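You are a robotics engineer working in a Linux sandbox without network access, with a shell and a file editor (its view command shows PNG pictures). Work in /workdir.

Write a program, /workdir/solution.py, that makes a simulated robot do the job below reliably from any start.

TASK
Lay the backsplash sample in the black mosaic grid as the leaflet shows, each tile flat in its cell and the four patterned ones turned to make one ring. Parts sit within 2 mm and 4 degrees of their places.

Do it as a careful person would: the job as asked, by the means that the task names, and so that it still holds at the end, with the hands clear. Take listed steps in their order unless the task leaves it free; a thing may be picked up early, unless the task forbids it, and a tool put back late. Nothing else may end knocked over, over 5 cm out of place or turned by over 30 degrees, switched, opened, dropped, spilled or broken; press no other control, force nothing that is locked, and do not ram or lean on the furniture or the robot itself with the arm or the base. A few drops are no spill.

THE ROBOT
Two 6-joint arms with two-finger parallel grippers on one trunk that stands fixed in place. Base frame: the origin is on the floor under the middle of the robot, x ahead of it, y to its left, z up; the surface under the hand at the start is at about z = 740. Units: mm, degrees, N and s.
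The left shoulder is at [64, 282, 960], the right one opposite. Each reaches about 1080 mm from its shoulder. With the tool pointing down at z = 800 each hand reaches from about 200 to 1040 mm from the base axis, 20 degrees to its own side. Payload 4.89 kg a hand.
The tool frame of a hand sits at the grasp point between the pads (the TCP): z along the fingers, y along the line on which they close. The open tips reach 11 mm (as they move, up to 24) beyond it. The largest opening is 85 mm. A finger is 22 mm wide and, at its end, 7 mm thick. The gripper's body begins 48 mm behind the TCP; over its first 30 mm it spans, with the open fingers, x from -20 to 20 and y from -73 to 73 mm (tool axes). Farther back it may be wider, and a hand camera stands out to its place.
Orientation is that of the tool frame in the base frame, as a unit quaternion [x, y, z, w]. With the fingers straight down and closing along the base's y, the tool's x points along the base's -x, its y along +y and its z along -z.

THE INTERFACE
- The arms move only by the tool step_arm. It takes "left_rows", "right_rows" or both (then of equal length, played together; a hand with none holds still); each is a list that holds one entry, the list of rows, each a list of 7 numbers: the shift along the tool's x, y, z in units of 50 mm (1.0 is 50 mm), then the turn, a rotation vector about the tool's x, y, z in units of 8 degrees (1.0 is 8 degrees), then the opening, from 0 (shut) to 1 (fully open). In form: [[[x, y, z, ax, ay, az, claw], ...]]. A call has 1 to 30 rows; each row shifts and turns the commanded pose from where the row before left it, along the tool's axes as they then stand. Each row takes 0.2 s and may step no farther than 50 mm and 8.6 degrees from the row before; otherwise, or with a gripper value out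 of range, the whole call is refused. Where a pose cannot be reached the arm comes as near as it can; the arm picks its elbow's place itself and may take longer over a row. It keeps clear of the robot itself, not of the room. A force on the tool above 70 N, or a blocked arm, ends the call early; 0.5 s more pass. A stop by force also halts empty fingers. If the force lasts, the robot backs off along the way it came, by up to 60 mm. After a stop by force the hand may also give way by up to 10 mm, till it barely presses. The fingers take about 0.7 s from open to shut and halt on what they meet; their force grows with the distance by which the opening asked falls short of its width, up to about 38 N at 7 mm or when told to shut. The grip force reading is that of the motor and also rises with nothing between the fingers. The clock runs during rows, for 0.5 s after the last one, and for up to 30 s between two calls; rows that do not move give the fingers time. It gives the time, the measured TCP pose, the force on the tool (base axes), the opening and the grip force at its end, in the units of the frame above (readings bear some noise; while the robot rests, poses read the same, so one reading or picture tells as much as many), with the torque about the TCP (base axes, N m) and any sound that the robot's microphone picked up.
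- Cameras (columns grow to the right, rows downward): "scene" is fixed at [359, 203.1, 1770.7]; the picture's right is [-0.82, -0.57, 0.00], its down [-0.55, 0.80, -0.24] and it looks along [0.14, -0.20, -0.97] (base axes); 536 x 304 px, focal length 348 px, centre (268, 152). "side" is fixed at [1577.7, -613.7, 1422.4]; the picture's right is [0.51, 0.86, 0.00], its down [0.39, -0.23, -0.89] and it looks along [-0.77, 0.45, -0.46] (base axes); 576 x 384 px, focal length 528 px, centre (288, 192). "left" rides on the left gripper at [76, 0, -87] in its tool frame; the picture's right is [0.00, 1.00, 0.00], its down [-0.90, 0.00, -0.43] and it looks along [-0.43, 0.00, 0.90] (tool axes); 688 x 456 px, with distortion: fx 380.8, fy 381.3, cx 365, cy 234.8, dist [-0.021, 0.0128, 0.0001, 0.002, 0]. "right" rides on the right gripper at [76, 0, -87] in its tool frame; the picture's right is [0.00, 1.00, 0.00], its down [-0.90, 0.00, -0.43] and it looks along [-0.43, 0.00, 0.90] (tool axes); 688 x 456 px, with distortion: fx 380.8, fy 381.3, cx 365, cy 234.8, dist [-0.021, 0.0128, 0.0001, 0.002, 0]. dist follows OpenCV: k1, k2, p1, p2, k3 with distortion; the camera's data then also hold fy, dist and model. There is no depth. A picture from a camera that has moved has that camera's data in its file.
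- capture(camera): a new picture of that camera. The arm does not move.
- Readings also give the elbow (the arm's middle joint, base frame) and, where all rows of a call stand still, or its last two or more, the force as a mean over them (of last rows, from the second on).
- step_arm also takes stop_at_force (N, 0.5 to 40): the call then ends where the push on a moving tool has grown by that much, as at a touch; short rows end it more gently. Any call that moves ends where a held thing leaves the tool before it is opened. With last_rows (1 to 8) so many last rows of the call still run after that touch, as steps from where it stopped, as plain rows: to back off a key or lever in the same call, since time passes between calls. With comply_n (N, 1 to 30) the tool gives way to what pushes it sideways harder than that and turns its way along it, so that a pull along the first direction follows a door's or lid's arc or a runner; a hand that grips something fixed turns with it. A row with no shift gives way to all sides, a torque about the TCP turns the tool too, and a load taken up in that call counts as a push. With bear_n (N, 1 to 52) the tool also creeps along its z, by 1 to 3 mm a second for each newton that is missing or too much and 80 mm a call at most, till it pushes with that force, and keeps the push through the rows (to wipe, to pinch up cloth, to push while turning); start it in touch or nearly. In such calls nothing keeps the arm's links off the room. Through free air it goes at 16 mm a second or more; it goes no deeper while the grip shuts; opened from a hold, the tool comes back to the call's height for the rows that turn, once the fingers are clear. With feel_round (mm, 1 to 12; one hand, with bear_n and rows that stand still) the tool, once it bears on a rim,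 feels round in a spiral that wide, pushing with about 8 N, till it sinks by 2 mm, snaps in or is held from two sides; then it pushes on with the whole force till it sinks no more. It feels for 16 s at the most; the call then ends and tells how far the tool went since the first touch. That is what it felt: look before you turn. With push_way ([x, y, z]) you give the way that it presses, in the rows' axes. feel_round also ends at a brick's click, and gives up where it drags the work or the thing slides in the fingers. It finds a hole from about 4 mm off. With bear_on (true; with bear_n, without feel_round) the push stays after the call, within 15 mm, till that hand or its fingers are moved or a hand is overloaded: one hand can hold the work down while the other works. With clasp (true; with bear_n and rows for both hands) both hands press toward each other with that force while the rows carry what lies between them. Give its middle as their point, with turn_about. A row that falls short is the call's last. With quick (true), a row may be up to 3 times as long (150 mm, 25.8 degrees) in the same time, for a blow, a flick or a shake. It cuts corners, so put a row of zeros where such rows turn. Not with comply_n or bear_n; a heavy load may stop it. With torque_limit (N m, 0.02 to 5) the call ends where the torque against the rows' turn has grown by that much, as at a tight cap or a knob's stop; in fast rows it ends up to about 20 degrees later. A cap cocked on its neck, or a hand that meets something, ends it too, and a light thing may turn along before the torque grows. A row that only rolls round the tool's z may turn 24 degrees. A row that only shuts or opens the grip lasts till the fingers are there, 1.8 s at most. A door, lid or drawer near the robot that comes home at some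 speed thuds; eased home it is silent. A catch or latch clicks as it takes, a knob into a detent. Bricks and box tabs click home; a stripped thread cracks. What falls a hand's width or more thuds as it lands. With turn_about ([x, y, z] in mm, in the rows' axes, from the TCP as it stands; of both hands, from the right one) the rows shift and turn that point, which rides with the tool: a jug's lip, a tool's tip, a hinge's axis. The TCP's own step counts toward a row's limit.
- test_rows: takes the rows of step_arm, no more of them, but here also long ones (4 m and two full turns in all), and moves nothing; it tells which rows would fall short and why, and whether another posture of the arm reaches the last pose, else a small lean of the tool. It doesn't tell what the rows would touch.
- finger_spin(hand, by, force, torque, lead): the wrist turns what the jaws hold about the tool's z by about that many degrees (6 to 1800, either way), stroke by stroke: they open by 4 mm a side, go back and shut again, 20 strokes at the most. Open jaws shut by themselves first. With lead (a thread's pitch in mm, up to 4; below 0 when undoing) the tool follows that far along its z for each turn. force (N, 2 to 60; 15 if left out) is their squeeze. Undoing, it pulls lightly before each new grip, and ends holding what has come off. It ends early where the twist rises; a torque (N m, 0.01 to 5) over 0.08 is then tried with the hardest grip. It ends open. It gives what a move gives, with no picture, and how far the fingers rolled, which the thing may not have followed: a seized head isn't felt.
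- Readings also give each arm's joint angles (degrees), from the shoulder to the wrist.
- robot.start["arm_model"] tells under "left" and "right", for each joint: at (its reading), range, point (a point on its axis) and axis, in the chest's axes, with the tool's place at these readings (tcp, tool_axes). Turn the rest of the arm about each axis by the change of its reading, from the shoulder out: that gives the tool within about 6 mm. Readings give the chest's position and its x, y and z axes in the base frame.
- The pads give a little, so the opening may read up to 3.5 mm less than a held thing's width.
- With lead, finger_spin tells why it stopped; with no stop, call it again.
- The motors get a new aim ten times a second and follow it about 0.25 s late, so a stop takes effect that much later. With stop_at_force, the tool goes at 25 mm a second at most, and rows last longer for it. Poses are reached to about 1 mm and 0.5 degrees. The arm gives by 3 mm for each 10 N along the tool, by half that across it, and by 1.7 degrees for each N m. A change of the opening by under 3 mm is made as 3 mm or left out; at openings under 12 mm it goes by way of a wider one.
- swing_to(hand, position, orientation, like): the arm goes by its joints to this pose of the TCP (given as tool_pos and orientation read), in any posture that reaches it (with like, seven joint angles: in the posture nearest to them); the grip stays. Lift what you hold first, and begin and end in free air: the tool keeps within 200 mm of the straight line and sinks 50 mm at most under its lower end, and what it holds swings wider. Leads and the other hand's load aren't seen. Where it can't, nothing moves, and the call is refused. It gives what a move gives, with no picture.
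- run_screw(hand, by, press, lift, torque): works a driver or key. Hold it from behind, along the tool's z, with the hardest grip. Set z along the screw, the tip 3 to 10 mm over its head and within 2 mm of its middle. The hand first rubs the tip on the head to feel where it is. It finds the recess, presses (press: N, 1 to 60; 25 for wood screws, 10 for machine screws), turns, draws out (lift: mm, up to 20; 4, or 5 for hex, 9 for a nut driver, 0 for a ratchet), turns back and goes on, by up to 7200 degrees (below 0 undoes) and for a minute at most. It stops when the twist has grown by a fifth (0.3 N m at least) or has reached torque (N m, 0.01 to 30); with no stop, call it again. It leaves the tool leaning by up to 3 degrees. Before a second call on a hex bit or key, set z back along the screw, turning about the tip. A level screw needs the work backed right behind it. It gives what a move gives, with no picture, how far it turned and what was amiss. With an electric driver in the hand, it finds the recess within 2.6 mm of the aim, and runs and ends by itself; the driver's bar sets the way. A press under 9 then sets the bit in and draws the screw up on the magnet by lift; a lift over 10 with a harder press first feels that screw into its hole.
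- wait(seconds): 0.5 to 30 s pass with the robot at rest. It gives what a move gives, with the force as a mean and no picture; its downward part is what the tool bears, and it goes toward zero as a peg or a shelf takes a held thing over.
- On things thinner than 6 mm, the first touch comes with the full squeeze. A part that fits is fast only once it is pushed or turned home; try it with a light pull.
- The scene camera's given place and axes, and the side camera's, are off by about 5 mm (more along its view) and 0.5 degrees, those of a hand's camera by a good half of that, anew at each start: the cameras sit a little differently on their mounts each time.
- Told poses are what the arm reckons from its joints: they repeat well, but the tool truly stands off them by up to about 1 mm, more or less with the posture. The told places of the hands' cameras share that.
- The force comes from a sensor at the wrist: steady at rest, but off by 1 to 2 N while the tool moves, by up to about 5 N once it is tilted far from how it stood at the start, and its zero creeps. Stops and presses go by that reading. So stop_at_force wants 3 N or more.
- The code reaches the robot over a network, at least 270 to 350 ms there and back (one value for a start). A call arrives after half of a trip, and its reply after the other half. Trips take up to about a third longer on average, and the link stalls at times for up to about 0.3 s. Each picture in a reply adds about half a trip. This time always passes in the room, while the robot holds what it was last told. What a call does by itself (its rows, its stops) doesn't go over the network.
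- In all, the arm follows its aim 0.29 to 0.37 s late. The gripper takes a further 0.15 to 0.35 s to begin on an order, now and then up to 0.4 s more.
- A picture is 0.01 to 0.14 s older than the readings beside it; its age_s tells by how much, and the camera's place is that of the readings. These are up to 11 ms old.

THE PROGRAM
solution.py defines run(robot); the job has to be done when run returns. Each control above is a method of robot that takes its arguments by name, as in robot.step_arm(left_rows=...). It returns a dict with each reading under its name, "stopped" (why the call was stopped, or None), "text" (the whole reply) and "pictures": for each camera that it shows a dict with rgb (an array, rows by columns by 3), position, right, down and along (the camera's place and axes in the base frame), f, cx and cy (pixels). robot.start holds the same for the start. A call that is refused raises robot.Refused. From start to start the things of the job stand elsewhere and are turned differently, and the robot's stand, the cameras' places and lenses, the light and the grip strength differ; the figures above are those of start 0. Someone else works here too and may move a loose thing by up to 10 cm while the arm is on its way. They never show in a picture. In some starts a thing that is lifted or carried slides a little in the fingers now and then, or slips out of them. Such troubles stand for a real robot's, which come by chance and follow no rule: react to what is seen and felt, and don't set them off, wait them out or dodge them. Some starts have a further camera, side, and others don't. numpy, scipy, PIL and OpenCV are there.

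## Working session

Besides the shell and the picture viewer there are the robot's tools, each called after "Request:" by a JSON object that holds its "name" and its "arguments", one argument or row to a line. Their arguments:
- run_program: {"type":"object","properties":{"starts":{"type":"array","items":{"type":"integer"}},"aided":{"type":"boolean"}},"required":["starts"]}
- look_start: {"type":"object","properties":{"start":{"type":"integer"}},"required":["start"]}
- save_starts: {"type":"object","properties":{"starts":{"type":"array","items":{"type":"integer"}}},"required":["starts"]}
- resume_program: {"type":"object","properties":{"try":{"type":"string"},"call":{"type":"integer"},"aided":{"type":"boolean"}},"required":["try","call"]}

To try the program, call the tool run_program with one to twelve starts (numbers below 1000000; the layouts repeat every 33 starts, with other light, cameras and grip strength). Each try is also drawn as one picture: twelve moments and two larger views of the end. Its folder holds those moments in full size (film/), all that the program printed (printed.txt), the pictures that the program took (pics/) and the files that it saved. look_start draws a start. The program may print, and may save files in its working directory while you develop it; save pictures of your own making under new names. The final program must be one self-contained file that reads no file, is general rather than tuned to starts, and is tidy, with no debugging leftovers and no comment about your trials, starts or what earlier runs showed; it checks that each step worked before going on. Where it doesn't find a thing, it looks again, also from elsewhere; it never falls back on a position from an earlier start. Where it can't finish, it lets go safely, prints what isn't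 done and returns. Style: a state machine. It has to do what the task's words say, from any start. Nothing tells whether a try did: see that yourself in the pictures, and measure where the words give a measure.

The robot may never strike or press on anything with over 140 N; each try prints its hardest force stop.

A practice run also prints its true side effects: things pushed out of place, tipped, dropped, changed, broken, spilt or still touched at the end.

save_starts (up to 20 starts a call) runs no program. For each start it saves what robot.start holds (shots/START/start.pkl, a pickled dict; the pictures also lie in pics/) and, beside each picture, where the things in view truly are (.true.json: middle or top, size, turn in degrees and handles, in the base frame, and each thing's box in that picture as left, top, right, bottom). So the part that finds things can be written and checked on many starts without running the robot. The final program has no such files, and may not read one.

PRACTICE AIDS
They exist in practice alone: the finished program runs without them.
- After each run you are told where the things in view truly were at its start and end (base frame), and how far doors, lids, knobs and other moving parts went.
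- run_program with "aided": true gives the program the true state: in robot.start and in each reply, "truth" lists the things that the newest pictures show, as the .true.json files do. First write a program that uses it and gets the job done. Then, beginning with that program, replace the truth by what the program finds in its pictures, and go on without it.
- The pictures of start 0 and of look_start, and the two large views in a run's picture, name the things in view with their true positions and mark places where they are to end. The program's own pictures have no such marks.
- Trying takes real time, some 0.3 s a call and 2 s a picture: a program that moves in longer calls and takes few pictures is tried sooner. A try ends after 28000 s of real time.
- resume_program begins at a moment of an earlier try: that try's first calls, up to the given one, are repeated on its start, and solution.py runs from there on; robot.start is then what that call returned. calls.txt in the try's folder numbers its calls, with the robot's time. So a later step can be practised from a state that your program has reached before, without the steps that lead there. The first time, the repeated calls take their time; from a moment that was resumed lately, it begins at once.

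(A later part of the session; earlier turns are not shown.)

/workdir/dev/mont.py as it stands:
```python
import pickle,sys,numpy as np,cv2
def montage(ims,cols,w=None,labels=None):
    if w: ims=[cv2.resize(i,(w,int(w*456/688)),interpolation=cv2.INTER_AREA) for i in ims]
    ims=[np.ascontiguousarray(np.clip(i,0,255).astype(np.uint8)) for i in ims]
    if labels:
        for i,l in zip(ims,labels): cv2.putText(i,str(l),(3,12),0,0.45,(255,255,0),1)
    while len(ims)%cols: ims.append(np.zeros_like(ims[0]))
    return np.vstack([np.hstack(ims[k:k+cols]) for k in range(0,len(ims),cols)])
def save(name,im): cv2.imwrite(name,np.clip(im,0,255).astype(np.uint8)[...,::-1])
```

```bash
cd /workdir/dev; cat parts/70_job.py
```

```text
# ------------------------------------------------------------------- the job

STATIONS = ((455, 1245, -14 * DEG), (490, 1280, 25 * DEG))   # x, z and lean for a look at the bench
MOST_STEPS, MOST_TROUBLES, MOST_SURVEYS = 500, 45, 3


class NoWay(Trouble):
    """An arm can't get to a place; it has not moved."""


class Job:
    """A state machine: each state is a method that gives the next one."""

    def __init__(self, robot):
        self.robot, readings = robot, dict(robot.start)
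        self.arms = [Arm(robot, side, readings) for side in ("left", "right")]
        self.arm = self.arms[1]
        self.world = self.planner = self.move = self.load = None
        self.stations, self.close_views, self.surveyed_grid, self.surveys = [], [], None, 0
        self.unsearched = []
        self.pulled = np.zeros(2)

    def run(self):
        state, troubles = self.survey, 0
        for _ in range(MOST_STEPS):
            try:
                state = state()
            except (Trouble, self.robot.Refused) as trouble:
                print(f"{state.__name__}: {trouble}")
                troubles += 1
                state = self.recover if troubles <= MOST_TROUBLES else None
            if state is None:
                break
        self.finish()

    # -- moving and looking

    def held_on(self, stopped):
        """Checks, after a move, that it ran through and that the load is still there."""
        if self.load and stopped:
            self.arm.grip(0)
        if self.load and self.arm.width < self.load.tile.kind.size[1] - 5:
            raise Trouble(f"the {self.load.tile.kind.name} tile left the hand")
        if stopped:
            raise Trouble(f"the {self.arm.side} arm was stopped: {stopped}")

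    def travel(self, goal):
        arm, load = self.arm, self.load and (self.load.tile.kind, self.load.held)
        ways = self.planner.route(arm, goal, arm.width if load else max(arm.width, arm.opening), load)
        way = next((way for way in itertools.islice(ways, 6) if arm.can_follow(way)), None)
        if way is None:
            raise NoWay(f"the {arm.side} arm has no way to {np.round(goal[:3])}")
        arm.parked = False
        self.held_on(arm.move(*way, step=25.0 if load else 45.0))

    def park(self, arm):
        if not arm.parked:
            self.arm = arm
            self.travel(arm.rest)
            arm.parked = True

    def go(self, arm, goal, opening=None):
        """Brings an arm to a goal, with the other one out of its way."""
        for other in self.arms:
            if other is not arm:
                self.park(other)
        self.arm = arm
        if opening is not None:
            arm.opening = opening
        self.travel(goal)

    def view_of(self, point, distances):
        """A picture of a place, by the arm at work if it can."""
        arms = [self.arm] if self.load else sorted(self.arms, key=lambda arm: arm is not self.arm)
        for some in (distances, np.add(distances, 200)):
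            for arm in arms:
                for aim in self.planner.viewpoints(arm, point, some)[:3]:
                    try:
                        self.go(arm, aim, None if self.load else AJAR)
                    except NoWay:
                        continue
                    return arm.look()
        raise Trouble(f"no camera gets a view of {np.round(point)}")

    def find_grid_again(self):
        """Finds the grid after it has been moved."""
        for distances in ((260, 320), (400, 480)):
            view = self.view_of(self.world.grid[:3], distances)
            if self.world.seek_grid(view, [self.load.solid(view)] if self.load else []):
                return
        raise Trouble("the grid does not show")

    # -- getting to know the bench

    def survey(self):
        """Takes pictures from high up, finds the grid in them and maps what stands round it."""
        self.surveys += 1
        for arm in self.arms:
            if self.planner:
                self.park(arm)
            arm.opening = OPEN
        move_both(self.arms, [at_height(arm.aim, max(arm.aim[2], 1150)) for arm in self.arms])
        self.stations, aside = [], 230 + 40 * (self.surveys - 1)
        for x, z, lean in STATIONS:
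            pictures = []
            for back, out in ((0, 0), (0, 80), (70, 0)):
                dx, dz = back * heading(lean + 25 * DEG)
                move_both(self.arms, [np.array([x - dx, arm.outward * (aside + out), z - dz, lean, 0, 0])
                                      for arm in self.arms])
                pictures.append([arm.look() for arm in self.arms])
            for arm, views in zip(self.arms, zip(*pictures)):
                self.stations.append((arm, views[0], apply(np.linalg.inv(views[0].frame), stereo_points(*views))))
        move_both(self.arms, [arm.rest for arm in self.arms])
        for arm in self.arms:
            arm.parked = True
        views = [view for _, view, _ in self.stations]
        score, grid = max((find_grid(view, AREA_LOW, AREA_HIGH) for view in views), key=lambda found: found[0])
        for arm in self.arms:
            colours = [bench_colour(view, grid) for own, view, _ in self.stations if own is arm]
            arm.bench = next((colour for colour in colours if colour is not None), None)
        if score < (0.45 if self.world else 0.7) or any(arm.bench is None for arm in self.arms):
            print("survey: the grid does not show")
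            return self.survey if self.surveys < MOST_SURVEYS else None
        if self.world is None:
            self.world = World(None, grid)
            self.planner = Planner(self.world, self.arms)
        self.world.set_grid(grid)
        self.surveyed_grid = self.world.grid
        self.map_room()
        return self.calibrate

    def map_room(self):
        for arm, view, _ in self.stations:
            view.remount(arm.mount)
            view.bench = arm.bench
        points = trusted_points([apply(view.frame, cloud) for _, view, cloud in self.stations],
                                [view for _, view, _ in self.stations])
        self.world.room = Room(points, self.surveyed_grid, self.world.things()[1:])

    def calibrate(self):
        """Finds how a hand's camera truly sits, by looks at the grid from several sides."""
        arm = next((arm for arm in self.arms if not arm.calibrated), None)
        if arm is None:
            return self.take_stock
        world, fits, yaws = self.world, [], []
        for distance in (280, 200, 300, 220, 260, 240, 320, 210):
            options = self.planner.viewpoints(arm, world.grid[:3], np.array([0, 50, 110]) + distance)
            if not options:
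                break
            aim = max(options, key=lambda aim: min([70 * DEG] + [abs(wrap(aim[5] - yaw)) for yaw in yaws]))
            yaws.append(aim[5])
            try:
                self.go(arm, aim, OPEN)
            except NoWay:
                continue
            before, fit = world.grid, world.seek_grid(arm.look(), loose=8.0)
            if np.linalg.norm(world.grid[:2] - before[:2]) > 14:
                fits, yaws = [], yaws[-1:]
            fits += [fit] if fit else []
            if len(fits) == 4:
                break
        if len(fits) < 3:
            raise Trouble(f"the {arm.side} camera got too few views of the grid")
        mount, grid, miss = solve_mount(fits)
        if miss > 0.7:
            raise Trouble(f"the {arm.side} camera's views of the grid do not agree")
        arm.mount, arm.calibrated = mount, True
        world.set_grid(grid)
        self.close_views += [fit.edges[0].view for fit in fits]
        return self.calibrate

    def take_stock(self):
        """Finds the tiles and the free parts of the bench in the pictures so far."""
        world, views = self.world, [view for _, view, _ in self.stations]
        grid, world.grid, world.tiles = world.grid, self.surveyed_grid, []
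        self.map_room()
        for view in views:
            world.notice(view, 1150)
        self.map_room()
        world.grid = grid
        for view in self.close_views:
            world.notice(view)
        world.room.map_bench(views, [(self.surveyed_grid, GRID_SIZE)] + world.things())
        self.close_views, self.unsearched = [], world.search_spots()
        return self.choose

    # -- deciding

    def choose(self):
        """Picks the next move toward the first of the leaflet's steps that is not done."""
        world = self.world
        if not world.empty():
            return self.return_grid
        if self.unsearched and any(len(world.loose(kind)) < len(world.empty(kind)) for kind in KINDS):
            return self.search
        self.move = self.planner.next_move(PLAN[world.empty()[0]][0])
        if isinstance(self.move, Carry):
            return self.pick
        if isinstance(self.move, Drag):
            return self.drag_tile if self.move.tile else self.pull_grid
        print(f"choose: no way to lay a {PLAN[world.empty()[0]][0].name} tile")
        return self.survey if self.surveys < MOST_SURVEYS else None

    def search(self):
        """Looks at the next place where a missing tile may lie."""
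        self.world.notice(self.view_of(np.r_[self.unsearched.pop(0), TABLE_Z + 10], (370, 440)), 750)
        return self.choose

    def miss_tile(self, tile, near):
        if tile in self.world.tiles:
            self.world.tiles.remove(tile)
        self.unsearched = [near[:2], *self.world.search_spots(near)]

    def confirm(self, tile, view):
        """Tells whether a tile still lies where it is to be taken; looks once more if the picture doesn't show it."""
        if tile in self.world.notice(view):
            return True
        if tile in self.world.tiles and tile not in self.world.notice(self.view_of(tile.pose[:3], (200, 260)), 700):
            self.miss_tile(tile, tile.pose)
        elif tile not in self.world.tiles:
            self.miss_tile(tile, tile.pose)
        return False

    # -- carrying a tile

    def pick(self):
        grasp = self.move.grasp
        arm, tile, key = grasp.arm, grasp.tile, grasp.key
        tile.barred.add(key)
        for _ in range(3):
            self.go(arm, moved(grasp.aim, z=HOVER), AJAR)
            if not self.confirm(tile, arm.look()):
                return self.choose
            grasp = self.planner.regrasp(grasp)
            if grasp is None:
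                return self.choose
            if arm.miss(grasp.aim) < 25:
                break
        arm.opening = grasp.opening
        arm.move(moved(grasp.aim, z=30), step=20.0)
        arm.settle(moved(grasp.aim, z=16), 1.0)
        short = arm.feel_down(grasp.aim[2])
        if short > 1.8 or arm.miss(grasp.aim) > 3:
            raise Trouble(f"the fingers stay {short:.1f} mm short of their grasp")
        arm.grip(0)
        if abs(arm.width - tile.kind.size[1]) > 3.5:
            raise Trouble(f"the fingers shut to {arm.width:.1f} mm on the {tile.kind.name} tile")
        self.world.tiles.remove(tile)
        self.load = Load(tile, key[1], gripped(arm.tool, tile.pose, key[1]))
        self.held_on(arm.move(at_height(arm.aim, max(arm.aim[2] + 15, CARRY_Z)), step=12.0))
        return self.carry

    def seat(self):
        """The aim that puts the load where it is to go; None if the arm can't bring it there."""
        arm, load, move = self.arm, self.load, self.move
        if move.cell is not None:
            seat = self.planner.best_seat(arm, load.tile.kind, load.held, move.cell, arm.aim[5], -6)
            move.target = seat and seat[1]
        return None if move.target is None else arm.unwound(aim_of(move.target @ np.linalg.inv(load.held)))

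    def carry(self):
        """Brings the load over its place, and there measures both."""
        arm, load, world = self.arm, self.load, self.world
        for _ in range(5):
            aim = self.seat()
            if aim is None:
                break
            self.go(arm, at_height(aim, CARRY_Z))
            view = arm.look()
            if not load.measure(view):
                break
            view.blockers.append(load.solid(view))
            if self.move.cell is None:
                world.notice(view)
                if not self.planner.is_free(load.tile.kind, pose_of(self.move.target)):
                    break
            elif world.see_grid(view) is None:
                self.find_grid_again()
                continue
            aim = self.seat()
            if aim is not None and arm.miss(aim) < 8:
                return self.lay
        raise Trouble(f"the {load.tile.kind.name} tile can't be brought to its place")

    def lay(self):
        """Lowers the load as far as the fingers can go, and lets go of it."""
        arm, load, move, world = self.arm, self.load, self.move, self.world
        aim, width = self.seat(), load.tile.kind.size[1]
        lowest = max(aim[2], self.planner.lowest(aim, width) + 1.0)
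        arm.settle(at_height(aim, max(lowest + 5, aim[2] + 13)), 0.7)
        self.held_on(None)
        short = arm.feel_down(lowest)
        self.held_on(None)
        if short > 2.5:
            raise Trouble(f"the {load.tile.kind.name} tile stays {short:.1f} mm short of its place")
        self.let_go()
        if move.cell is None:
            load.tile.put(lying(load.tile.kind, move.target[:2, 3], pose_of(move.target)[5]), 3.0)
            world.tiles.append(load.tile)
            return self.choose
        world.filled.add(move.cell)
        return self.check

    def let_go(self):
        arm, self.load = self.arm, None
        arm.grip(arm.width + 9)
        arm.rise(14)
        arm.opening = AJAR
        arm.rise(HOVER - 14)

    def check(self):
        """Looks whether the tile just laid sits in its cell."""
        view = self.arm.look()
        self.world.see_grid(view)
        fit = self.world.see_laid([view], self.move.cell)
        return self.choose

    # -- sliding things

    def slide(self, move, force):
        """Presses the shut fingers on something and draws it along; tells how far they went."""
        arm, aim = move.arm, move.aim
        self.go(arm, moved(aim, z=PRESS_HOVER), 0.0)
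        arm.grip(0)
        arm.settle(moved(aim, z=12), 1.5)
        off = arm.feel_down(aim[2] - 7) - 7
        if abs(off) > 4.5:
            raise Trouble(f"the fingers meet something {off:.1f} mm off the expected height")
        start, press = arm.aim, {"bear_n": force, "push_way": list(map(float, -UP @ arm.tool[:3, :3]))}
        stopped = arm.play(arm.still(3), **press)
        for _ in range(8):
            rest = start[:2] + move.shift - arm.aim[:2]
            if stopped or rest @ unit(move.shift) < 3:
                break
            stopped = arm.play(arm.rows([moved(arm.aim, *rest)], 5.0)[:MOST_ROWS], **press)
        went = arm.aim[:2] - start[:2]
        arm.move(moved(arm.aim, *(-2 * unit(went)), 6), moved(arm.aim, z=PRESS_HOVER), step=15.0)
        return went

    def drag_tile(self):
        """Slides a tile to where it can be taken."""
        tile, world = self.move.tile, self.world
        if tile.doubt > 2.5:
            before = tile.pose
            if tile not in world.notice(self.view_of(tile.pose[:3], (220, 280, 350)), 750):
                self.miss_tile(tile, before)
            tile.doubt = min(tile.doubt, 2.5)
            return self.choose
        tile.barred.add(self.move.key)
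        before, barred = tile.pose, tile.barred
        tile.put(shifted(before, self.slide(self.move, 5.0)), 10.0)
        if tile not in world.notice(self.view_of(tile.pose[:3], (220, 280, 350)), 750):
            self.miss_tile(tile, tile.pose)
        for other in world.loose(tile.kind):
            if np.linalg.norm(other.pose[:2] - before[:2]) < 8:
                other.barred |= barred
        return self.choose

    def pull_grid(self):
        """Pulls the grid nearer, so that the arms reach all of its cells."""
        world = self.world
        before = world.grid
        self.go(self.move.arm, moved(self.move.aim, z=HOVER + 30), AJAR)
        if world.see_grid(self.arm.look()) is None:
            self.find_grid_again()
        if np.linalg.norm(world.grid[:2] - before[:2]) > 2:
            return self.choose
        self.move.shift = self.move.shift + 4 * unit(self.move.shift)
        world.grid = shifted(before, self.slide(self.move, 11.0))
        self.find_grid_again()
        self.pulled += world.grid[:2] - before[:2]
        return self.choose

    def return_grid(self):
        """Pushes the grid back by as much as it was pulled."""
        world = self.world
        if np.linalg.norm(self.pulled) < 15:
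            return self.inspect
        self.find_grid_again()
        push = self.planner.shove(-self.pulled)
        if push is None:
            print("return_grid: the grid can't be pushed back")
            return self.inspect
        arm, before = push.arm, world.grid
        self.go(arm, moved(push.aim, z=HOVER), OPEN)
        arm.settle(moved(push.aim, z=30), 1.5)
        if arm.feel_down(push.aim[2]) > 2.5:
            raise Trouble("the fingers don't get down beside the grid")
        arm.move(moved(push.aim, *push.shift), step=5.0, stop_at_force=35.0)
        went = arm.aim[:2] - push.aim[:2]
        arm.move(moved(arm.aim, *(-8 * unit(went))), moved(arm.aim, *(-8 * unit(went)), HOVER), step=15.0)
        world.grid = shifted(before, went - SHOVE_GAP * unit(went))
        self.find_grid_again()
        gained = world.grid[:2] - before[:2]
        self.pulled += gained
        return self.return_grid if np.linalg.norm(gained) > 8 else self.inspect

    # -- ending

    def inspect(self):
        self.find_grid_again()
        return None

    def recover(self):
        """Gets the hand up and clear after a step that went wrong."""
        arm, load = self.arm, self.load
        if self.planner is None:
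            return None
        if load and arm.width < load.tile.kind.size[1] - 5:
            self.load = load = None
            self.unsearched = [arm.aim[:2], *self.world.search_spots(arm.aim)]
        if load is None and arm.opening == 0 and arm.width > 4:
            arm.grip(arm.width + 9)
        if arm.aim[2] < CARRY_Z - 3:
            arm.move(at_height(arm.aim, CARRY_Z), step=12.0)
        if load:
            load.tile.pose = pose_of(arm.tool @ load.held)
            self.move.cell, self.move.target = None, self.planner.resting_place(arm, load.tile, load.held, self.arms)
            return self.carry
        return self.choose if all(arm.calibrated for arm in self.arms) else self.calibrate

    def finish(self):
        for arm in self.arms if self.planner else ():
            try:
                self.park(arm)
            except Trouble as trouble:
                print(f"finish: {trouble}")
        empty = self.world.empty() if self.world else range(len(PLAN))
        if empty:
            print("Not done: cells without their tile:", ", ".join(PLAN[cell][0].name for cell in empty))
        else:
            print("Done: all tiles are laid.")


def run(robot):
    Job(robot).run()
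```

```bash
cd /workdir/dev; cat wrap.py; cat t_plan.py; cat mk.sh build.sh lg.sh; cat replay.py; cat mkworld.py
```

```text
# ======================= dev wrapper (not part of the final program) =======================
import pickle, time, traceback, functools
LOG = []
def log(*a):
    LOG.append(' '.join(str(x) for x in a))
def r1(x, n=1):
    return np.round(np.asarray(x, float), n).tolist()
def p6(p):
    return r1(np.r_[p[:3], np.asarray(p[3:6]) / DEG])
class Rec:
    def __init__(self, robot):
        self._r, self.start, self.Refused, self.calls, self.truth, self.t = robot, robot.start, robot.Refused, [], robot.start.get('truth'), 0
        self.hardest = 0
    def __getattr__(self, name):
        def call(**k):
            reply = getattr(self._r, name)(**k)
            keep = {a: b for a, b in reply.items() if a != 'pictures'}
            keep['pictures'] = {c: {**p, 'rgb': None} for c, p in reply.get('pictures', {}).items()}
            self.calls.append((name, k, keep))
            if name == 'capture' and 'truth' in reply: self.truth = reply['truth']
            self.t = reply.get('t', self.t)
            if name == 'step_arm':
                side = 'left' if 'left_rows' in k else 'right'
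                if reply['stopped'] or 'short' in reply['text'] or 'sound' in reply['text'].lower():
                    extra = [l for l in reply['text'].split('\n') if 'short' in l or 'sound' in l.lower()]
                    log(f'   #{len(self.calls)} stop:', reply['stopped'], extra, r1(reply[side + '_tool_pos']), 'F', reply[side + '_ft_force'], 'w', reply[side + '_gripper_width'])
            if name == 'test_rows' and 'short' in reply['text']: log(f'   #{len(self.calls)} test:', reply['text'][:170])
            if name == 'capture': log(f'   #{len(self.calls)} pic', k['camera'])
            return reply
        return call
REC = None
def true_of(name, xy):
    c = [t for t in REC.truth or [] if name in t['name']]
    if not c: return None
    t = min(c, key=lambda t: np.linalg.norm(np.array(t['centre'][:2]) - xy[:2]))
    return t
def err(name, pose, period):
    t = true_of(name, pose)
    if t is None: return ''
    return f"err {r1(pose[:3] - t['centre'])} {wrap(pose[5] / DEG - t['yaw'], period):.1f} tilt {t['tilt']}"
def spy(cls, name, after):
    f = getattr(cls, name)
    @functools.wraps(f)
    def g(self, *a, **k):
        out = f(self, *a, **k)
        try: after(self, out, *a, **k)
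        except Exception: log('spy failed', name, traceback.format_exc()[-300:])
        return out
    setattr(cls, name, g)
def state_spy(name):
    f = getattr(Job, name)
    @functools.wraps(f)
    def g(self):
        m = self.move; d = ''
        if name == 'pick': d = f'{m.grasp.tile.kind.name} {p6(m.grasp.tile.pose)} {m.grasp.key} open {m.grasp.opening} cost {m.grasp.cost:.0f} -> cell {m.cell} margin {self.planner.margin}'
        if name in ('drag_tile', 'pull_grid'): d = f'{m.tile and (m.tile.kind.name, p6(m.tile.pose))} {m.arm.side} {p6(m.aim)} shift {r1(m.shift)} margin {self.planner.margin}'
        if name != 'choose': log(f'#{len(REC.calls)} t={REC.t:.0f} cpu={time.process_time() - T0:.0f}', name.upper(), d)
        try: return f(self)
        except Trouble as e:
            log('  TROUBLE', e); raise
    setattr(Job, name, g)
for _n in STATES_ if 'STATES_' in dir() else [n for n in ('survey calibrate take_stock choose search pick carry lay check nudge drag_tile pull_grid return_grid inspect recover look_for_stray set_aside finish').split() if hasattr(Job, n)]: state_spy(_n)
def _grid(w, fit, view, others=(), loose=1.0):
    log('   grid', fit and f'{p6(fit.pose)} n {fit.support} share {fit.share:.2f} {err("grid", fit.pose, 180)}')
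spy(World, 'see_grid', _grid)
def _laid(w, fit, views, cell, *a, **k):
    t = true_of(PLAN[cell][0].name, w.cell(cell)[:3, 3]); c = pose_of(w.cell(cell))
    log(f'   laid {cell} shift {p6(fit.shift)} n {fit.support} share {fit.share:.2f}', t and f"true off {r1(np.array(t['centre']) - c[:3])} {wrap(t['yaw'] - c[5] / DEG, 360 / PLAN[cell][0].turns):.0f} tilt {t['tilt']}")
spy(World, 'see_laid', _laid)
def _notice(w, shown, view, *a, **k):
    e = [(np.linalg.norm(t.pose[:2] - (true_of(t.kind.name, t.pose) or {'centre': t.pose})['centre'][:2]), t) for t in shown]
    log(f'   notice {len(shown)} known', [len(w.loose(k)) for k in KINDS], 'errs', [(t.kind.name[0], round(d, 1)) for d, t in e if d > 1.5])
spy(World, 'notice', _notice)
def _measure(l, ok, view):
    sq = frame_of([0, 0, 0, 0, 0, l.quarter * 90 * DEG])
    log('   held', ok, p6(pose_of(np.linalg.inv(frame_of([0, 0, 0, 0, np.pi, 0])) @ l.held @ sq)), err(l.tile.kind.name, pose_of(view.tool @ l.held), 360 / l.tile.kind.turns))
spy(Load, 'measure', _measure)
spy(Arm, 'feel_down', lambda a, out, z: log(f'   feel {out:.1f} at {p6(a.aim)} F {r1(a.force)}'))
spy(Arm, 'settle', lambda a, out, aim, tol: log(f'   settled #{len(REC.calls)} off {p6(a.aim - a.unwound(aim))}'))
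spy(Planner, 'regrasp', lambda p, g, old: log('   regrasp', g and f'{p6(g.aim)} open {g.opening} cost {g.cost:.0f}', err(old.tile.kind.name, old.tile.pose, 360 / old.tile.kind.turns)))
_solve = solve_mount
def solve_mount(fits):
    out = _solve(fits); log('   mount', r1(np.r_[out[0][:3], out[0][3:] / DEG], 2), 'grid', p6(out[1]), f'miss {out[2]:.2f}', err('grid', out[1], 180)); return out
T0 = 0
def run(robot):
    global REC, T0, JOB
    T0 = time.process_time(); REC = Rec(robot); JOB = Job(REC)
    try: JOB.run()
    except Exception:
        log(traceback.format_exc()); print(traceback.format_exc()[-600:])
    finally:
        print(f'calls {len(REC.calls)} pics {sum(c[0] == "capture" for c in REC.calls)} t {REC.t:.0f} cpu {time.process_time() - T0:.0f}')
        if getattr(robot, 'replaying', None) is not True:
            open('log.txt', 'w').write('\n'.join(LOG) + '\n')
            pickle.dump(({**robot.start, 'pictures': {c: {**p, 'rgb': None} for c, p in robot.start['pictures'].items()}}, REC.calls), open('calls.pkl', 'wb'))
from data import *
import time,sys
class R: pass
def simulate(s,w,verbose=False):
    r=R(); r.start=load(s%33); rd=dict(r.start); arms=[Arm(r,x,rd) for x in ('left','right')]; P=Planner(w,arms)
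    def setaim(a,aim):
        F=tool_frame(aim); rd[a.side+'_tool_pos']=F[:3,3]; rd[a.side+'_orientation']=Rotation.from_matrix(F[:3,:3]).as_quat()
    def park(a): return np.array([330,520*np.sign(a.base[1]),1240,0,0,0.])
    for a in arms: setaim(a,park(a)); a.parked=True
    out=[];t0=time.time(); tmax=0
    def go(a,aim,width,load=None):
        for b in arms:
            if b is not a and not b.parked: go(b,park(b),AJAR); b.parked=True
        way=next(P.route(a,aim,width,load),None); a.parked=False
        if way is None: out.append('NOROUTE')
        elif load and max(x[2] for x in way)>aim[2]+30: out.append(f'high{max(x[2] for x in way):.0f}')
        setaim(a,aim)
    for it in range(60):
        if not w.empty(): break
        kind=PLAN[w.empty()[0]][0]; t=time.time(); m=P.next_move(kind); tmax=max(tmax,time.time()-t)
        if m is None: out.append(f'STUCK {kind.name} {[t.pose[:2].round().tolist() for t in w.loose(kind)]} cells {[len(P.servers(c)) for c in w.empty()]}'); break
        if isinstance(m,Drag):
            go(m.arm,moved(m.aim,z=35),0); setaim(m.arm,moved(m.aim,*m.shift,35))
            if m.tile: m.tile.pose=shifted(m.tile.pose,m.shift); out.append(f'drag({m.tile.kind.name[0]},{m.key[0][0]}{m.key[1:]},{np.linalg.norm(m.shift):.0f})')
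            else: w.grid=shifted(w.grid,m.shift); out.append(f'GRID{m.shift.round()}')
        else:
            g=m.grasp; go(g.arm,moved(g.aim,z=HOVER),AJAR); load_=(g.tile.kind,g.held); setaim(g.arm,moved(g.aim,z=47))
            aim=aim_of(m.target@np.linalg.inv(g.held)); go(g.arm,at_height(aim,g.aim[2]+47),48,load_)
            if m.cell is None: out.append(f'move({g.tile.kind.name[0]},{g.arm.side[0]})'); g.tile.pose=pose_of(m.target)
            else: w.tiles.remove(g.tile); w.filled.add(m.cell); out.append(g.arm.side[0]+(f'{g.key[2]}' if g.key[2] else ''))
    print(s,len(w.filled),f'{time.time()-t0:.0f}s max {tmax:.1f}',' '.join(out))
if __name__=='__main__':
  for f in sorted(glob.glob('cache/w*.pkl')):
    s=int(re.search(r'w(\d+)',f)[1])
    if len(sys.argv)>1 and str(s) not in sys.argv: continue
    w=pickle.load(open(f,'rb')); g,T=things(s)
    for t in w.tiles: t.kind=[k for k in KINDS if k==t.kind][0]
    extra=[t for t in w.tiles if not any(k is t.kind and np.linalg.norm(t.pose[:2]-q[:2])<20 for k,q in T)]
    w.tiles=[Tile(k,q,1) for k,q in T]+extra[:16-len(T)]
    simulate(s,w)
#!/bin/bash
# dev build: solution.py = program + logging wrapper
cd /workdir/dev; ./build.sh; cat sol.py wrap.py > soldev.py; cp soldev.py ../solution.py; python3 -c "import soldev"
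#!/bin/bash
cd /workdir/dev; cat parts/[0-9]*.py > sol.py
#!/bin/bash
# lg.sh start from to : log lines between call numbers, compacted
d=$(ls -d /workdir/runs/*_start$1 | tail -1); [ -d "$1" ] && d=$1
awk -v a=${2:-0} -v b=${3:-99999} '/^#[0-9]/{n=substr($1,2)+0} n>=a&&n<=b' $d/log.txt | grep -v " pic " | sed 's/np.float64//g; s/the force on the tool changed by as much as was asked; the commanded pose now lies on the row.s line, as far along as the tool got/TOUCH/; s/, 0.0, 0.0,/,/g; s/, / /g; s/ margin 6.0//; s/ tilt 0$//; s/ cpu=[0-9]*//' | cut -c1-${4:-170}
import pickle,sys,glob,cv2,numpy as np
class End(Exception): pass
def pics(d): return sorted([f for f in glob.glob(d+'/pics/*.png') if not f.split('/')[-1].startswith('000_')],key=lambda f:int(f.split('/')[-1].split('_')[0]))
class Replay:
    replaying=True
    class Refused(Exception): pass
    def __init__(self,d,upto=None):
        self.start,self.calls=pickle.load(open(d+'/calls.pkl','rb')); self.k=0; self.files=iter(pics(d)); self.upto=upto or len(self.calls)
    def __getattr__(self,name):
        def call(**k):
            if self.k>=self.upto: raise End(f'end at {self.k}')
            n,a,r=self.calls[self.k]
            if n!=name: raise End(f'diverged at {self.k}: {name} vs {n}')
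            self.k+=1
            return {**r,'pictures':{c:{**p,'rgb':cv2.imread(next(self.files))[...,::-1].copy()} for c,p in r['pictures'].items()}}
        return call
def rdir(x): return x if '/' in x else sorted(glob.glob(f'/workdir/runs/*_start{x}'))[-1]
def replay(x,upto=None):
    import soldev; soldev.LOG.clear(); soldev.run(Replay(rdir(x),upto)); return soldev.JOB
if __name__=='__main__':
    import soldev
    replay(sys.argv[1],int(sys.argv[2]) if len(sys.argv)>2 else None); open('/workdir/dev/replay.txt','w').write('\n'.join(soldev.LOG))
from data import *
import time,os
def make(s,V,verbose=True):
    g,T=things(s); t=time.time()
    W=[]
    for tag,side,v in V:
        v.bench=bench_colour(v if side=='scene' else [u for t_,sd,u in V if sd==side and t_=='high -9 0'][0],g)
        if tag.startswith('high') and tag.endswith(' 0'): W.append(v)
    P=trusted_points(pickle.load(open(f'cache/st{s}.pkl','rb')),W); w=World(Room(P,g),g)
    def report():
        e=[min((np.linalg.norm(t.pose[:2]-q[:2]),abs(wrap(t.pose[5]-q[5],2*np.pi/k.turns))/DEG) for k,q in T if k is t.kind) for t in w.tiles]
        ok=np.array([x for x in e if x[0]<20]); return f'n {len(w.tiles)} matched {len(ok)} err {ok.max(0).round(1)} extra {[(t.kind.name[:4],*t.pose[:2].astype(int).tolist()) for t,x in zip(w.tiles,e) if x[0]>=20]}'
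    for v in W: w.notice(v,1150)
    r=report()
    for tag,side,v in V:
        if tag.startswith('mid'): w.notice(v,700)
    if verbose: print(s,r,'|',report(),f'{time.time()-t:.0f}s')
    w.room=Room(P,g,w.things()[1:]); w.room.map_bench(W,w.things())
    return w
if __name__=='__main__':
  import sys
  for s,V in list(surveys())[int(sys.argv[1])::2]:
    pickle.dump(make(s,V),open(f'cache/w{s}.pkl','wb'))
```

```bash
cd /workdir/dev; ls /workdir/runs; for d in /workdir/runs/015_*; do echo $d; grep -A7 "DRAG_TILE ('blue" $d/log.txt | grep -v " pic " | sed 's/np.float64//g; s/the force on the tool changed by as much as was asked; the commanded pose now lies on the row.s line, as far along as the tool got/TOUCH/; s/, / /g' | grep -E "DRAG|feel" | cut -c1-190; done; cat data.py common.py ds.py; ls cache
```

```text
002_start1
004_start1
005_start1
006_start30
007_start10
007_start4
008_start0
008_start12
009_start33
009_start35
009_start40
009_start41
009_start44
009_start46
009_start49
009_start50
009_start53
009_start54
009_start60
009_start61
010_start0
011_start0
012_start0
013_start0
014_start1
014_start17
014_start30
015_start2
015_start21
015_start28
015_start3
015_start30
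015_start4
015_start6
015_start8
/workdir/runs/015_start2
#348 t=661 cpu=83 DRAG_TILE ('blue liner' [956.0 -157.5 748.0 0.0 0.0 44.1]) right [960.3 -156.3 781.7 14.4 4.2 16.3] shift [-40.0 0.0] margin 6.0
#351 t=665 cpu=85 DRAG_TILE ('blue liner' [956.6 -156.2 748.0 0.0 0.0 44.4]) right [960.8 -155.0 781.7 14.4 4.2 16.4] shift [-40.0 0.0] margin 6.0
   feel 6.8 at [961.0 -155.0 781.5 14.5 4.3 16.2] F [0.7 -0.1 1.0]
/workdir/runs/015_start21
#331 t=628 cpu=86 DRAG_TILE ('blue liner' [946.9 -35.4 748.0 0.0 0.0 171.8]) right [946.5 -35.6 782.1 23.9 10.3 23.5] shift [-65.8 -23.9] margin 6.0
#334 t=634 cpu=87 DRAG_TILE ('blue liner' [947.5 -35.0 748.0 0.0 0.0 175.0]) right [947.0 -35.2 782.1 23.9 10.3 23.5] shift [-80.0 0.0] margin 6.0
   feel 7.1 at [946.9 -35.1 782.2 24.0 10.6 23.2] F [-0.3 -0.9 0.9]
#365 t=699 cpu=90 DRAG_TILE ('blue liner' [997.0 -126.3 748.0 0.0 0.0 75.4]) right [996.6 -126.5 782.1 24.8 7.8 17.4] shift [-90.0 0.0] margin 6.0
   feel 7.2 at [997.2 -126.2 782.3 24.5 7.9 17.2] F [0.2 -1.2 1.5]
#379 t=729 cpu=92 DRAG_TILE ('blue liner' [983.3 -124.7 748.0 0.0 0.0 90.6]) right [982.8 -124.9 782.1 24.8 7.9 17.7] shift [-80.0 0.0] margin 6.0
   feel 7.3 at [982.8 -124.8 782.4 24.7 8.0 17.9] F [0.7 -1.1 1.2]
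#393 t=759 cpu=96 DRAG_TILE ('blue liner' [983.3 -124.6 748.0 0.0 0.0 90.5]) right [982.8 -124.8 782.1 24.8 7.9 17.7] shift [-80.0 0.0] margin 6.0
   feel 7.4 at [982.4 -125.4 782.5 24.9 8.1 17.8] F [0.2 -1.0 1.1]
#404 t=786 cpu=97 DRAG_TILE ('blue liner' [983.7 -124.0 748.0 0.0 0.0 90.2]) right [980.2 -122.2 782.7 32.4 10.4 62.8] shift [-80.0 0.0] margin 6.0
   feel 6.2 at [979.9 -121.8 781.9 32.1 10.6 63.3] F [0.3 -1.3 1.7]
#418 t=815 cpu=101 DRAG_TILE ('blue liner' [983.2 -124.6 748.0 0.0 0.0 90.6]) right [982.8 -124.8 782.1 24.8 7.9 17.7] shift [-80.0 0.0] margin 6.0
   feel 7.2 at [983.1 -125.1 782.3 24.6 7.9 17.9] F [0.5 -0.6 0.7]
#429 t=841 cpu=103 DRAG_TILE ('blue liner' [985.0 -127.5 748.0 0.0 0.0 90.0]) right [981.5 -125.6 782.7 32.4 10.3 62.6] shift [-80.0 0.0] margin 6.0
#432 t=846 cpu=104 DRAG_TILE ('blue liner' [983.9 -124.9 748.0 0.0 0.0 90.5]) right [980.4 -123.0 782.7 32.4 10.3 62.7] shift [-80.0 0.0] margin 6.0
   feel 6.4 at [980.2 -123.4 782.1 32.0 10.5 62.7] F [-0.2 -1.1 1.7]
#443 t=872 cpu=106 DRAG_TILE ('blue liner' [940.0 -122.5 748.0 0.0 0.0 75.0]) right [944.2 -121.1 781.7 14.2 4.8 18.7] shift [-39.4 6.9] margin 6.0
#446 t=876 cpu=108 DRAG_TILE ('blue liner' [940.5 -121.7 748.0 0.0 0.0 74.7]) right [944.7 -120.3 781.7 14.2 4.8 18.7] shift [-39.4 6.9] margin 6.0
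   feel 7.4 at [944.7 -120.3 782.1 13.9 4.6 18.4] F [0.5 -0.9 1.4]
#457 t=899 cpu=110 DRAG_TILE ('blue liner' [928.8 -121.5 748.0 0.0 0.0 86.3]) right [933.0 -120.1 781.7 14.2 4.9 19.0] shift [-28.2 10.3] margin 6.0
   feel 7.4 at [932.9 -119.5 782.1 14.3 4.9 19.2] F [-2.6 -1.8 7.1]
#468 t=922 cpu=112 DRAG_TILE ('blue liner' [928.8 -119.9 748.0 0.0 0.0 86.2]) right [928.3 -120.1 782.1 24.6 8.5 19.1] shift [-28.2 10.3] margin 6.0
   feel 7.3 at [928.8 -119.9 782.4 24.6 8.5 19.0] F [-1.0 -1.6 3.0]
/workdir/runs/015_start28
#358 t=712 cpu=90 DRAG_TILE ('blue liner' [1005.8 -142.8 748.0 0.0 0.0 86.2]) right [1005.3 -142.9 782.1 25.0 7.3 16.3] shift [-88.6 -15.6] margin 6.0
#361 t=716 cpu=91 DRAG_TILE ('blue liner' [1000.0 -140.0 748.0 0.0 0.0 85.0]) right [999.5 -140.1 782.1 24.9 7.4 16.6] shift [-90.0 0.0] margin 6.0
   feel 7.3 at [1000.3 -139.7 782.4 24.9 7.8 16.9] F [-1.1 -0.3 -0.6]
#377 t=754 cpu=94 DRAG_TILE ('blue liner' [1002.0 -142.2 748.0 0.0 0.0 86.2]) right [1001.5 -142.4 782.1 24.9 7.4 16.4] shift [-90.0 0.0] margin 6.0
   feel 7.5 at [1002.4 -141.7 782.6 24.9 7.1 16.4] F [-0.2 -1.0 -1.0]
#391 t=785 cpu=98 DRAG_TILE ('blue liner' [998.2 -142.2 748.0 0.0 0.0 86.5]) right [997.7 -142.4 782.1 24.9 7.4 16.5] shift [-90.0 0.0] margin 6.0
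   feel 7.4 at [997.4 -142.2 782.5 24.7 7.3 16.4] F [-1.5 -0.7 -0.5]
#405 t=817 cpu=101 DRAG_TILE ('blue liner' [998.3 -142.1 748.0 0.0 0.0 86.4]) right [997.8 -142.3 782.1 24.9 7.4 16.5] shift [-90.0 0.0] margin 6.0
   feel 7.5 at [997.6 -141.9 782.6 25.1 7.6 16.3] F [-0.6 -0.9 -0.6]
#419 t=848 cpu=105 DRAG_TILE ('blue liner' [998.7 -142.5 748.0 0.0 0.0 86.3]) right [998.2 -142.6 782.1 24.9 7.4 16.5] shift [-90.0 0.0] margin 6.0
   feel 7.4 at [998.7 -142.6 782.5 24.8 7.1 16.5] F [-1.1 -0.6 -0.8]
#433 t=879 cpu=107 DRAG_TILE ('blue liner' [995.4 -142.7 748.0 0.0 0.0 86.9]) right [994.9 -142.8 782.1 24.9 7.4 16.5] shift [-78.8 -13.9] margin 6.0
   feel 7.4 at [995.0 -142.4 782.5 25.1 7.4 16.4] F [-1.1 -1.1 -0.7]
#444 t=906 cpu=109 DRAG_TILE ('blue liner' [974.6 -144.3 748.0 0.0 0.0 106.3]) right [974.9 -144.2 780.6 14.4 4.3 106.8] shift [-56.4 -20.5] margin 6.0
   feel 6.7 at [974.8 -144.7 780.3 14.4 4.2 106.7] F [-0.8 -1.0 -0.1]
/workdir/runs/015_start3
/workdir/runs/015_start30
#345 t=660 cpu=88 DRAG_TILE ('blue liner' [989.8 502.1 748.0 0.0 0.0 47.6]) left [994.2 502.5 781.7 14.9 1.3 5.1] shift [-40.0 0.0] margin 6.0
#350 t=672 cpu=89 DRAG_TILE ('blue liner' [1017.0 -222.2 748.0 0.0 0.0 54.3]) right [1016.5 -222.3 782.1 25.5 5.3 11.7] shift [-88.6 15.6] margin 6.0
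   feel 6.8 at [1016.4 -222.5 781.9 25.7 5.4 11.5] F [-1.1 -1.5 2.0]
/workdir/runs/015_start4
/workdir/runs/015_start6
/workdir/runs/015_start8
#363 t=730 cpu=96 DRAG_TILE ('blue liner' [936.2 -103.4 748.0 0.0 0.0 15.5]) right [940.4 -101.9 781.7 14.1 5.1 19.9] shift [-40.0 0.0] margin 6.0
   feel 6.5 at [940.1 -101.7 781.2 14.3 5.1 19.8] F [0.7 0.4 1.3]
import glob,pickle,re,numpy as np
import sol
from sol import *
from common import *
NAMES={'patterned tile':PATTERNED,'long white tile':WHITE,'green tile':GREEN,'blue liner tile':LINER}
def things(s):
    T=truth(s%33); g=[t for t in T if 'grid' in t['name']][0]
    P=lambda t:np.array([*t['centre'],0,0,t['yaw']*DEG])
    return P(g),[(NAMES[t['name']],P(t)) for t in T if t['name'] in NAMES]
def survey(f): return [(l[0],l[1],View(l[2],tool=l[3],width=l[4])) for l in pickle.load(open(f,'rb'))]
def surveys():
    for f in sorted(glob.glob('../runs/009_*/log.pkl')+glob.glob('../runs/013_*/log.pkl')+glob.glob('../runs/014_*/log.pkl')):
        yield int(re.search(r'start(\d+)',f)[1]),survey(f)
def start_views(s):
    d=load(s); out=[]
    for n,p in d['pictures'].items():
        tool=None
        if n in('left','right'):
            tool=np.eye(4); tool[:3,:3]=Rotation.from_quat(d[n+'_orientation']).as_matrix(); tool[:3,3]=d[n+'_tool_pos']
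        out.append(('start',n,View(p,tool=tool)))
    return out
import pickle, json, glob, numpy as np, cv2
def load(s): return pickle.load(open(f'/workdir/shots/{s}/start.pkl','rb'))
def truth(s):
    seen={}
    for f in glob.glob(f'/workdir/shots/{s}/pics/*.true.json'):
        for t in json.load(open(f))['things']:
            seen[(t['name'],tuple(t['centre']))]=t
    return list(seen.values())
import pickle,glob,numpy as np,cv2
import sol as S
from sol import *
from mont import *
KN={k.name:k for k in KINDS}
def samples(what=None,pat='*'):
    for f in sorted(glob.glob(f'cache/d_{pat}.pkl')):
        for e in pickle.load(open(f,'rb')):
            if what in (None,e['what']):
                e['run']=f.split('start')[1][:-4]; yield e
def view(e):
    v=e['view']; return View(v['picture'],tool=v['tool'],width=v['width'],bench=v['bench'])
def world(e):
    w=World(None,e['grid']); w.filled=set(e['filled']); w.tiles=[Tile(KN[n],p,1) for n,p in e['tiles']]; return w
def truth(e,name,xyz,most=15):
    c=[t for t in e['truth'] or [] if name in t['name']]
    t=min(c,key=lambda t:np.linalg.norm(np.array(t['centre'])-xyz),default=None)
    return t if t and np.linalg.norm(np.array(t['centre'])-xyz)<most else None
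def crop(v,pts,draw=(),k=3,m=25):
    px=v.project(pts); lo=np.maximum(px.min(0)-m,0).astype(int); hi=np.minimum(px.max(0)+m,v.grey.shape[::-1]).astype(int)
    im=cv2.resize(v.rgb[lo[1]:hi[1],lo[0]:hi[0]].clip(0,255).astype(np.uint8),None,fx=k,fy=k,interpolation=cv2.INTER_CUBIC)
    for P,c in draw:
        for p in P: cv2.circle(im,tuple(np.round((p-lo+.5)*k-.5).astype(int)),1,c,-1)
    return im
def corners(frame,size):
    return apply(frame,np.array(list(itertools.product(*[(-s/2,s/2) for s in size]))))
d_015_start2.pkl
d_015_start21.pkl
d_015_start28.pkl
d_015_start3.pkl
d_015_start30.pkl
d_015_start4.pkl
d_015_start6.pkl
d_015_start8.pkl
st33.pkl
st35.pkl
st40.pkl
st41.pkl
st44.pkl
st46.pkl
st49.pkl
st50.pkl
st53.pkl
st54.pkl
st60.pkl
st61.pkl
w33.pkl
w35.pkl
w40.pkl
w41.pkl
w44.pkl
w46.pkl
w49.pkl
w50.pkl
w53.pkl
w54.pkl
w60.pkl
w61.pkl
```

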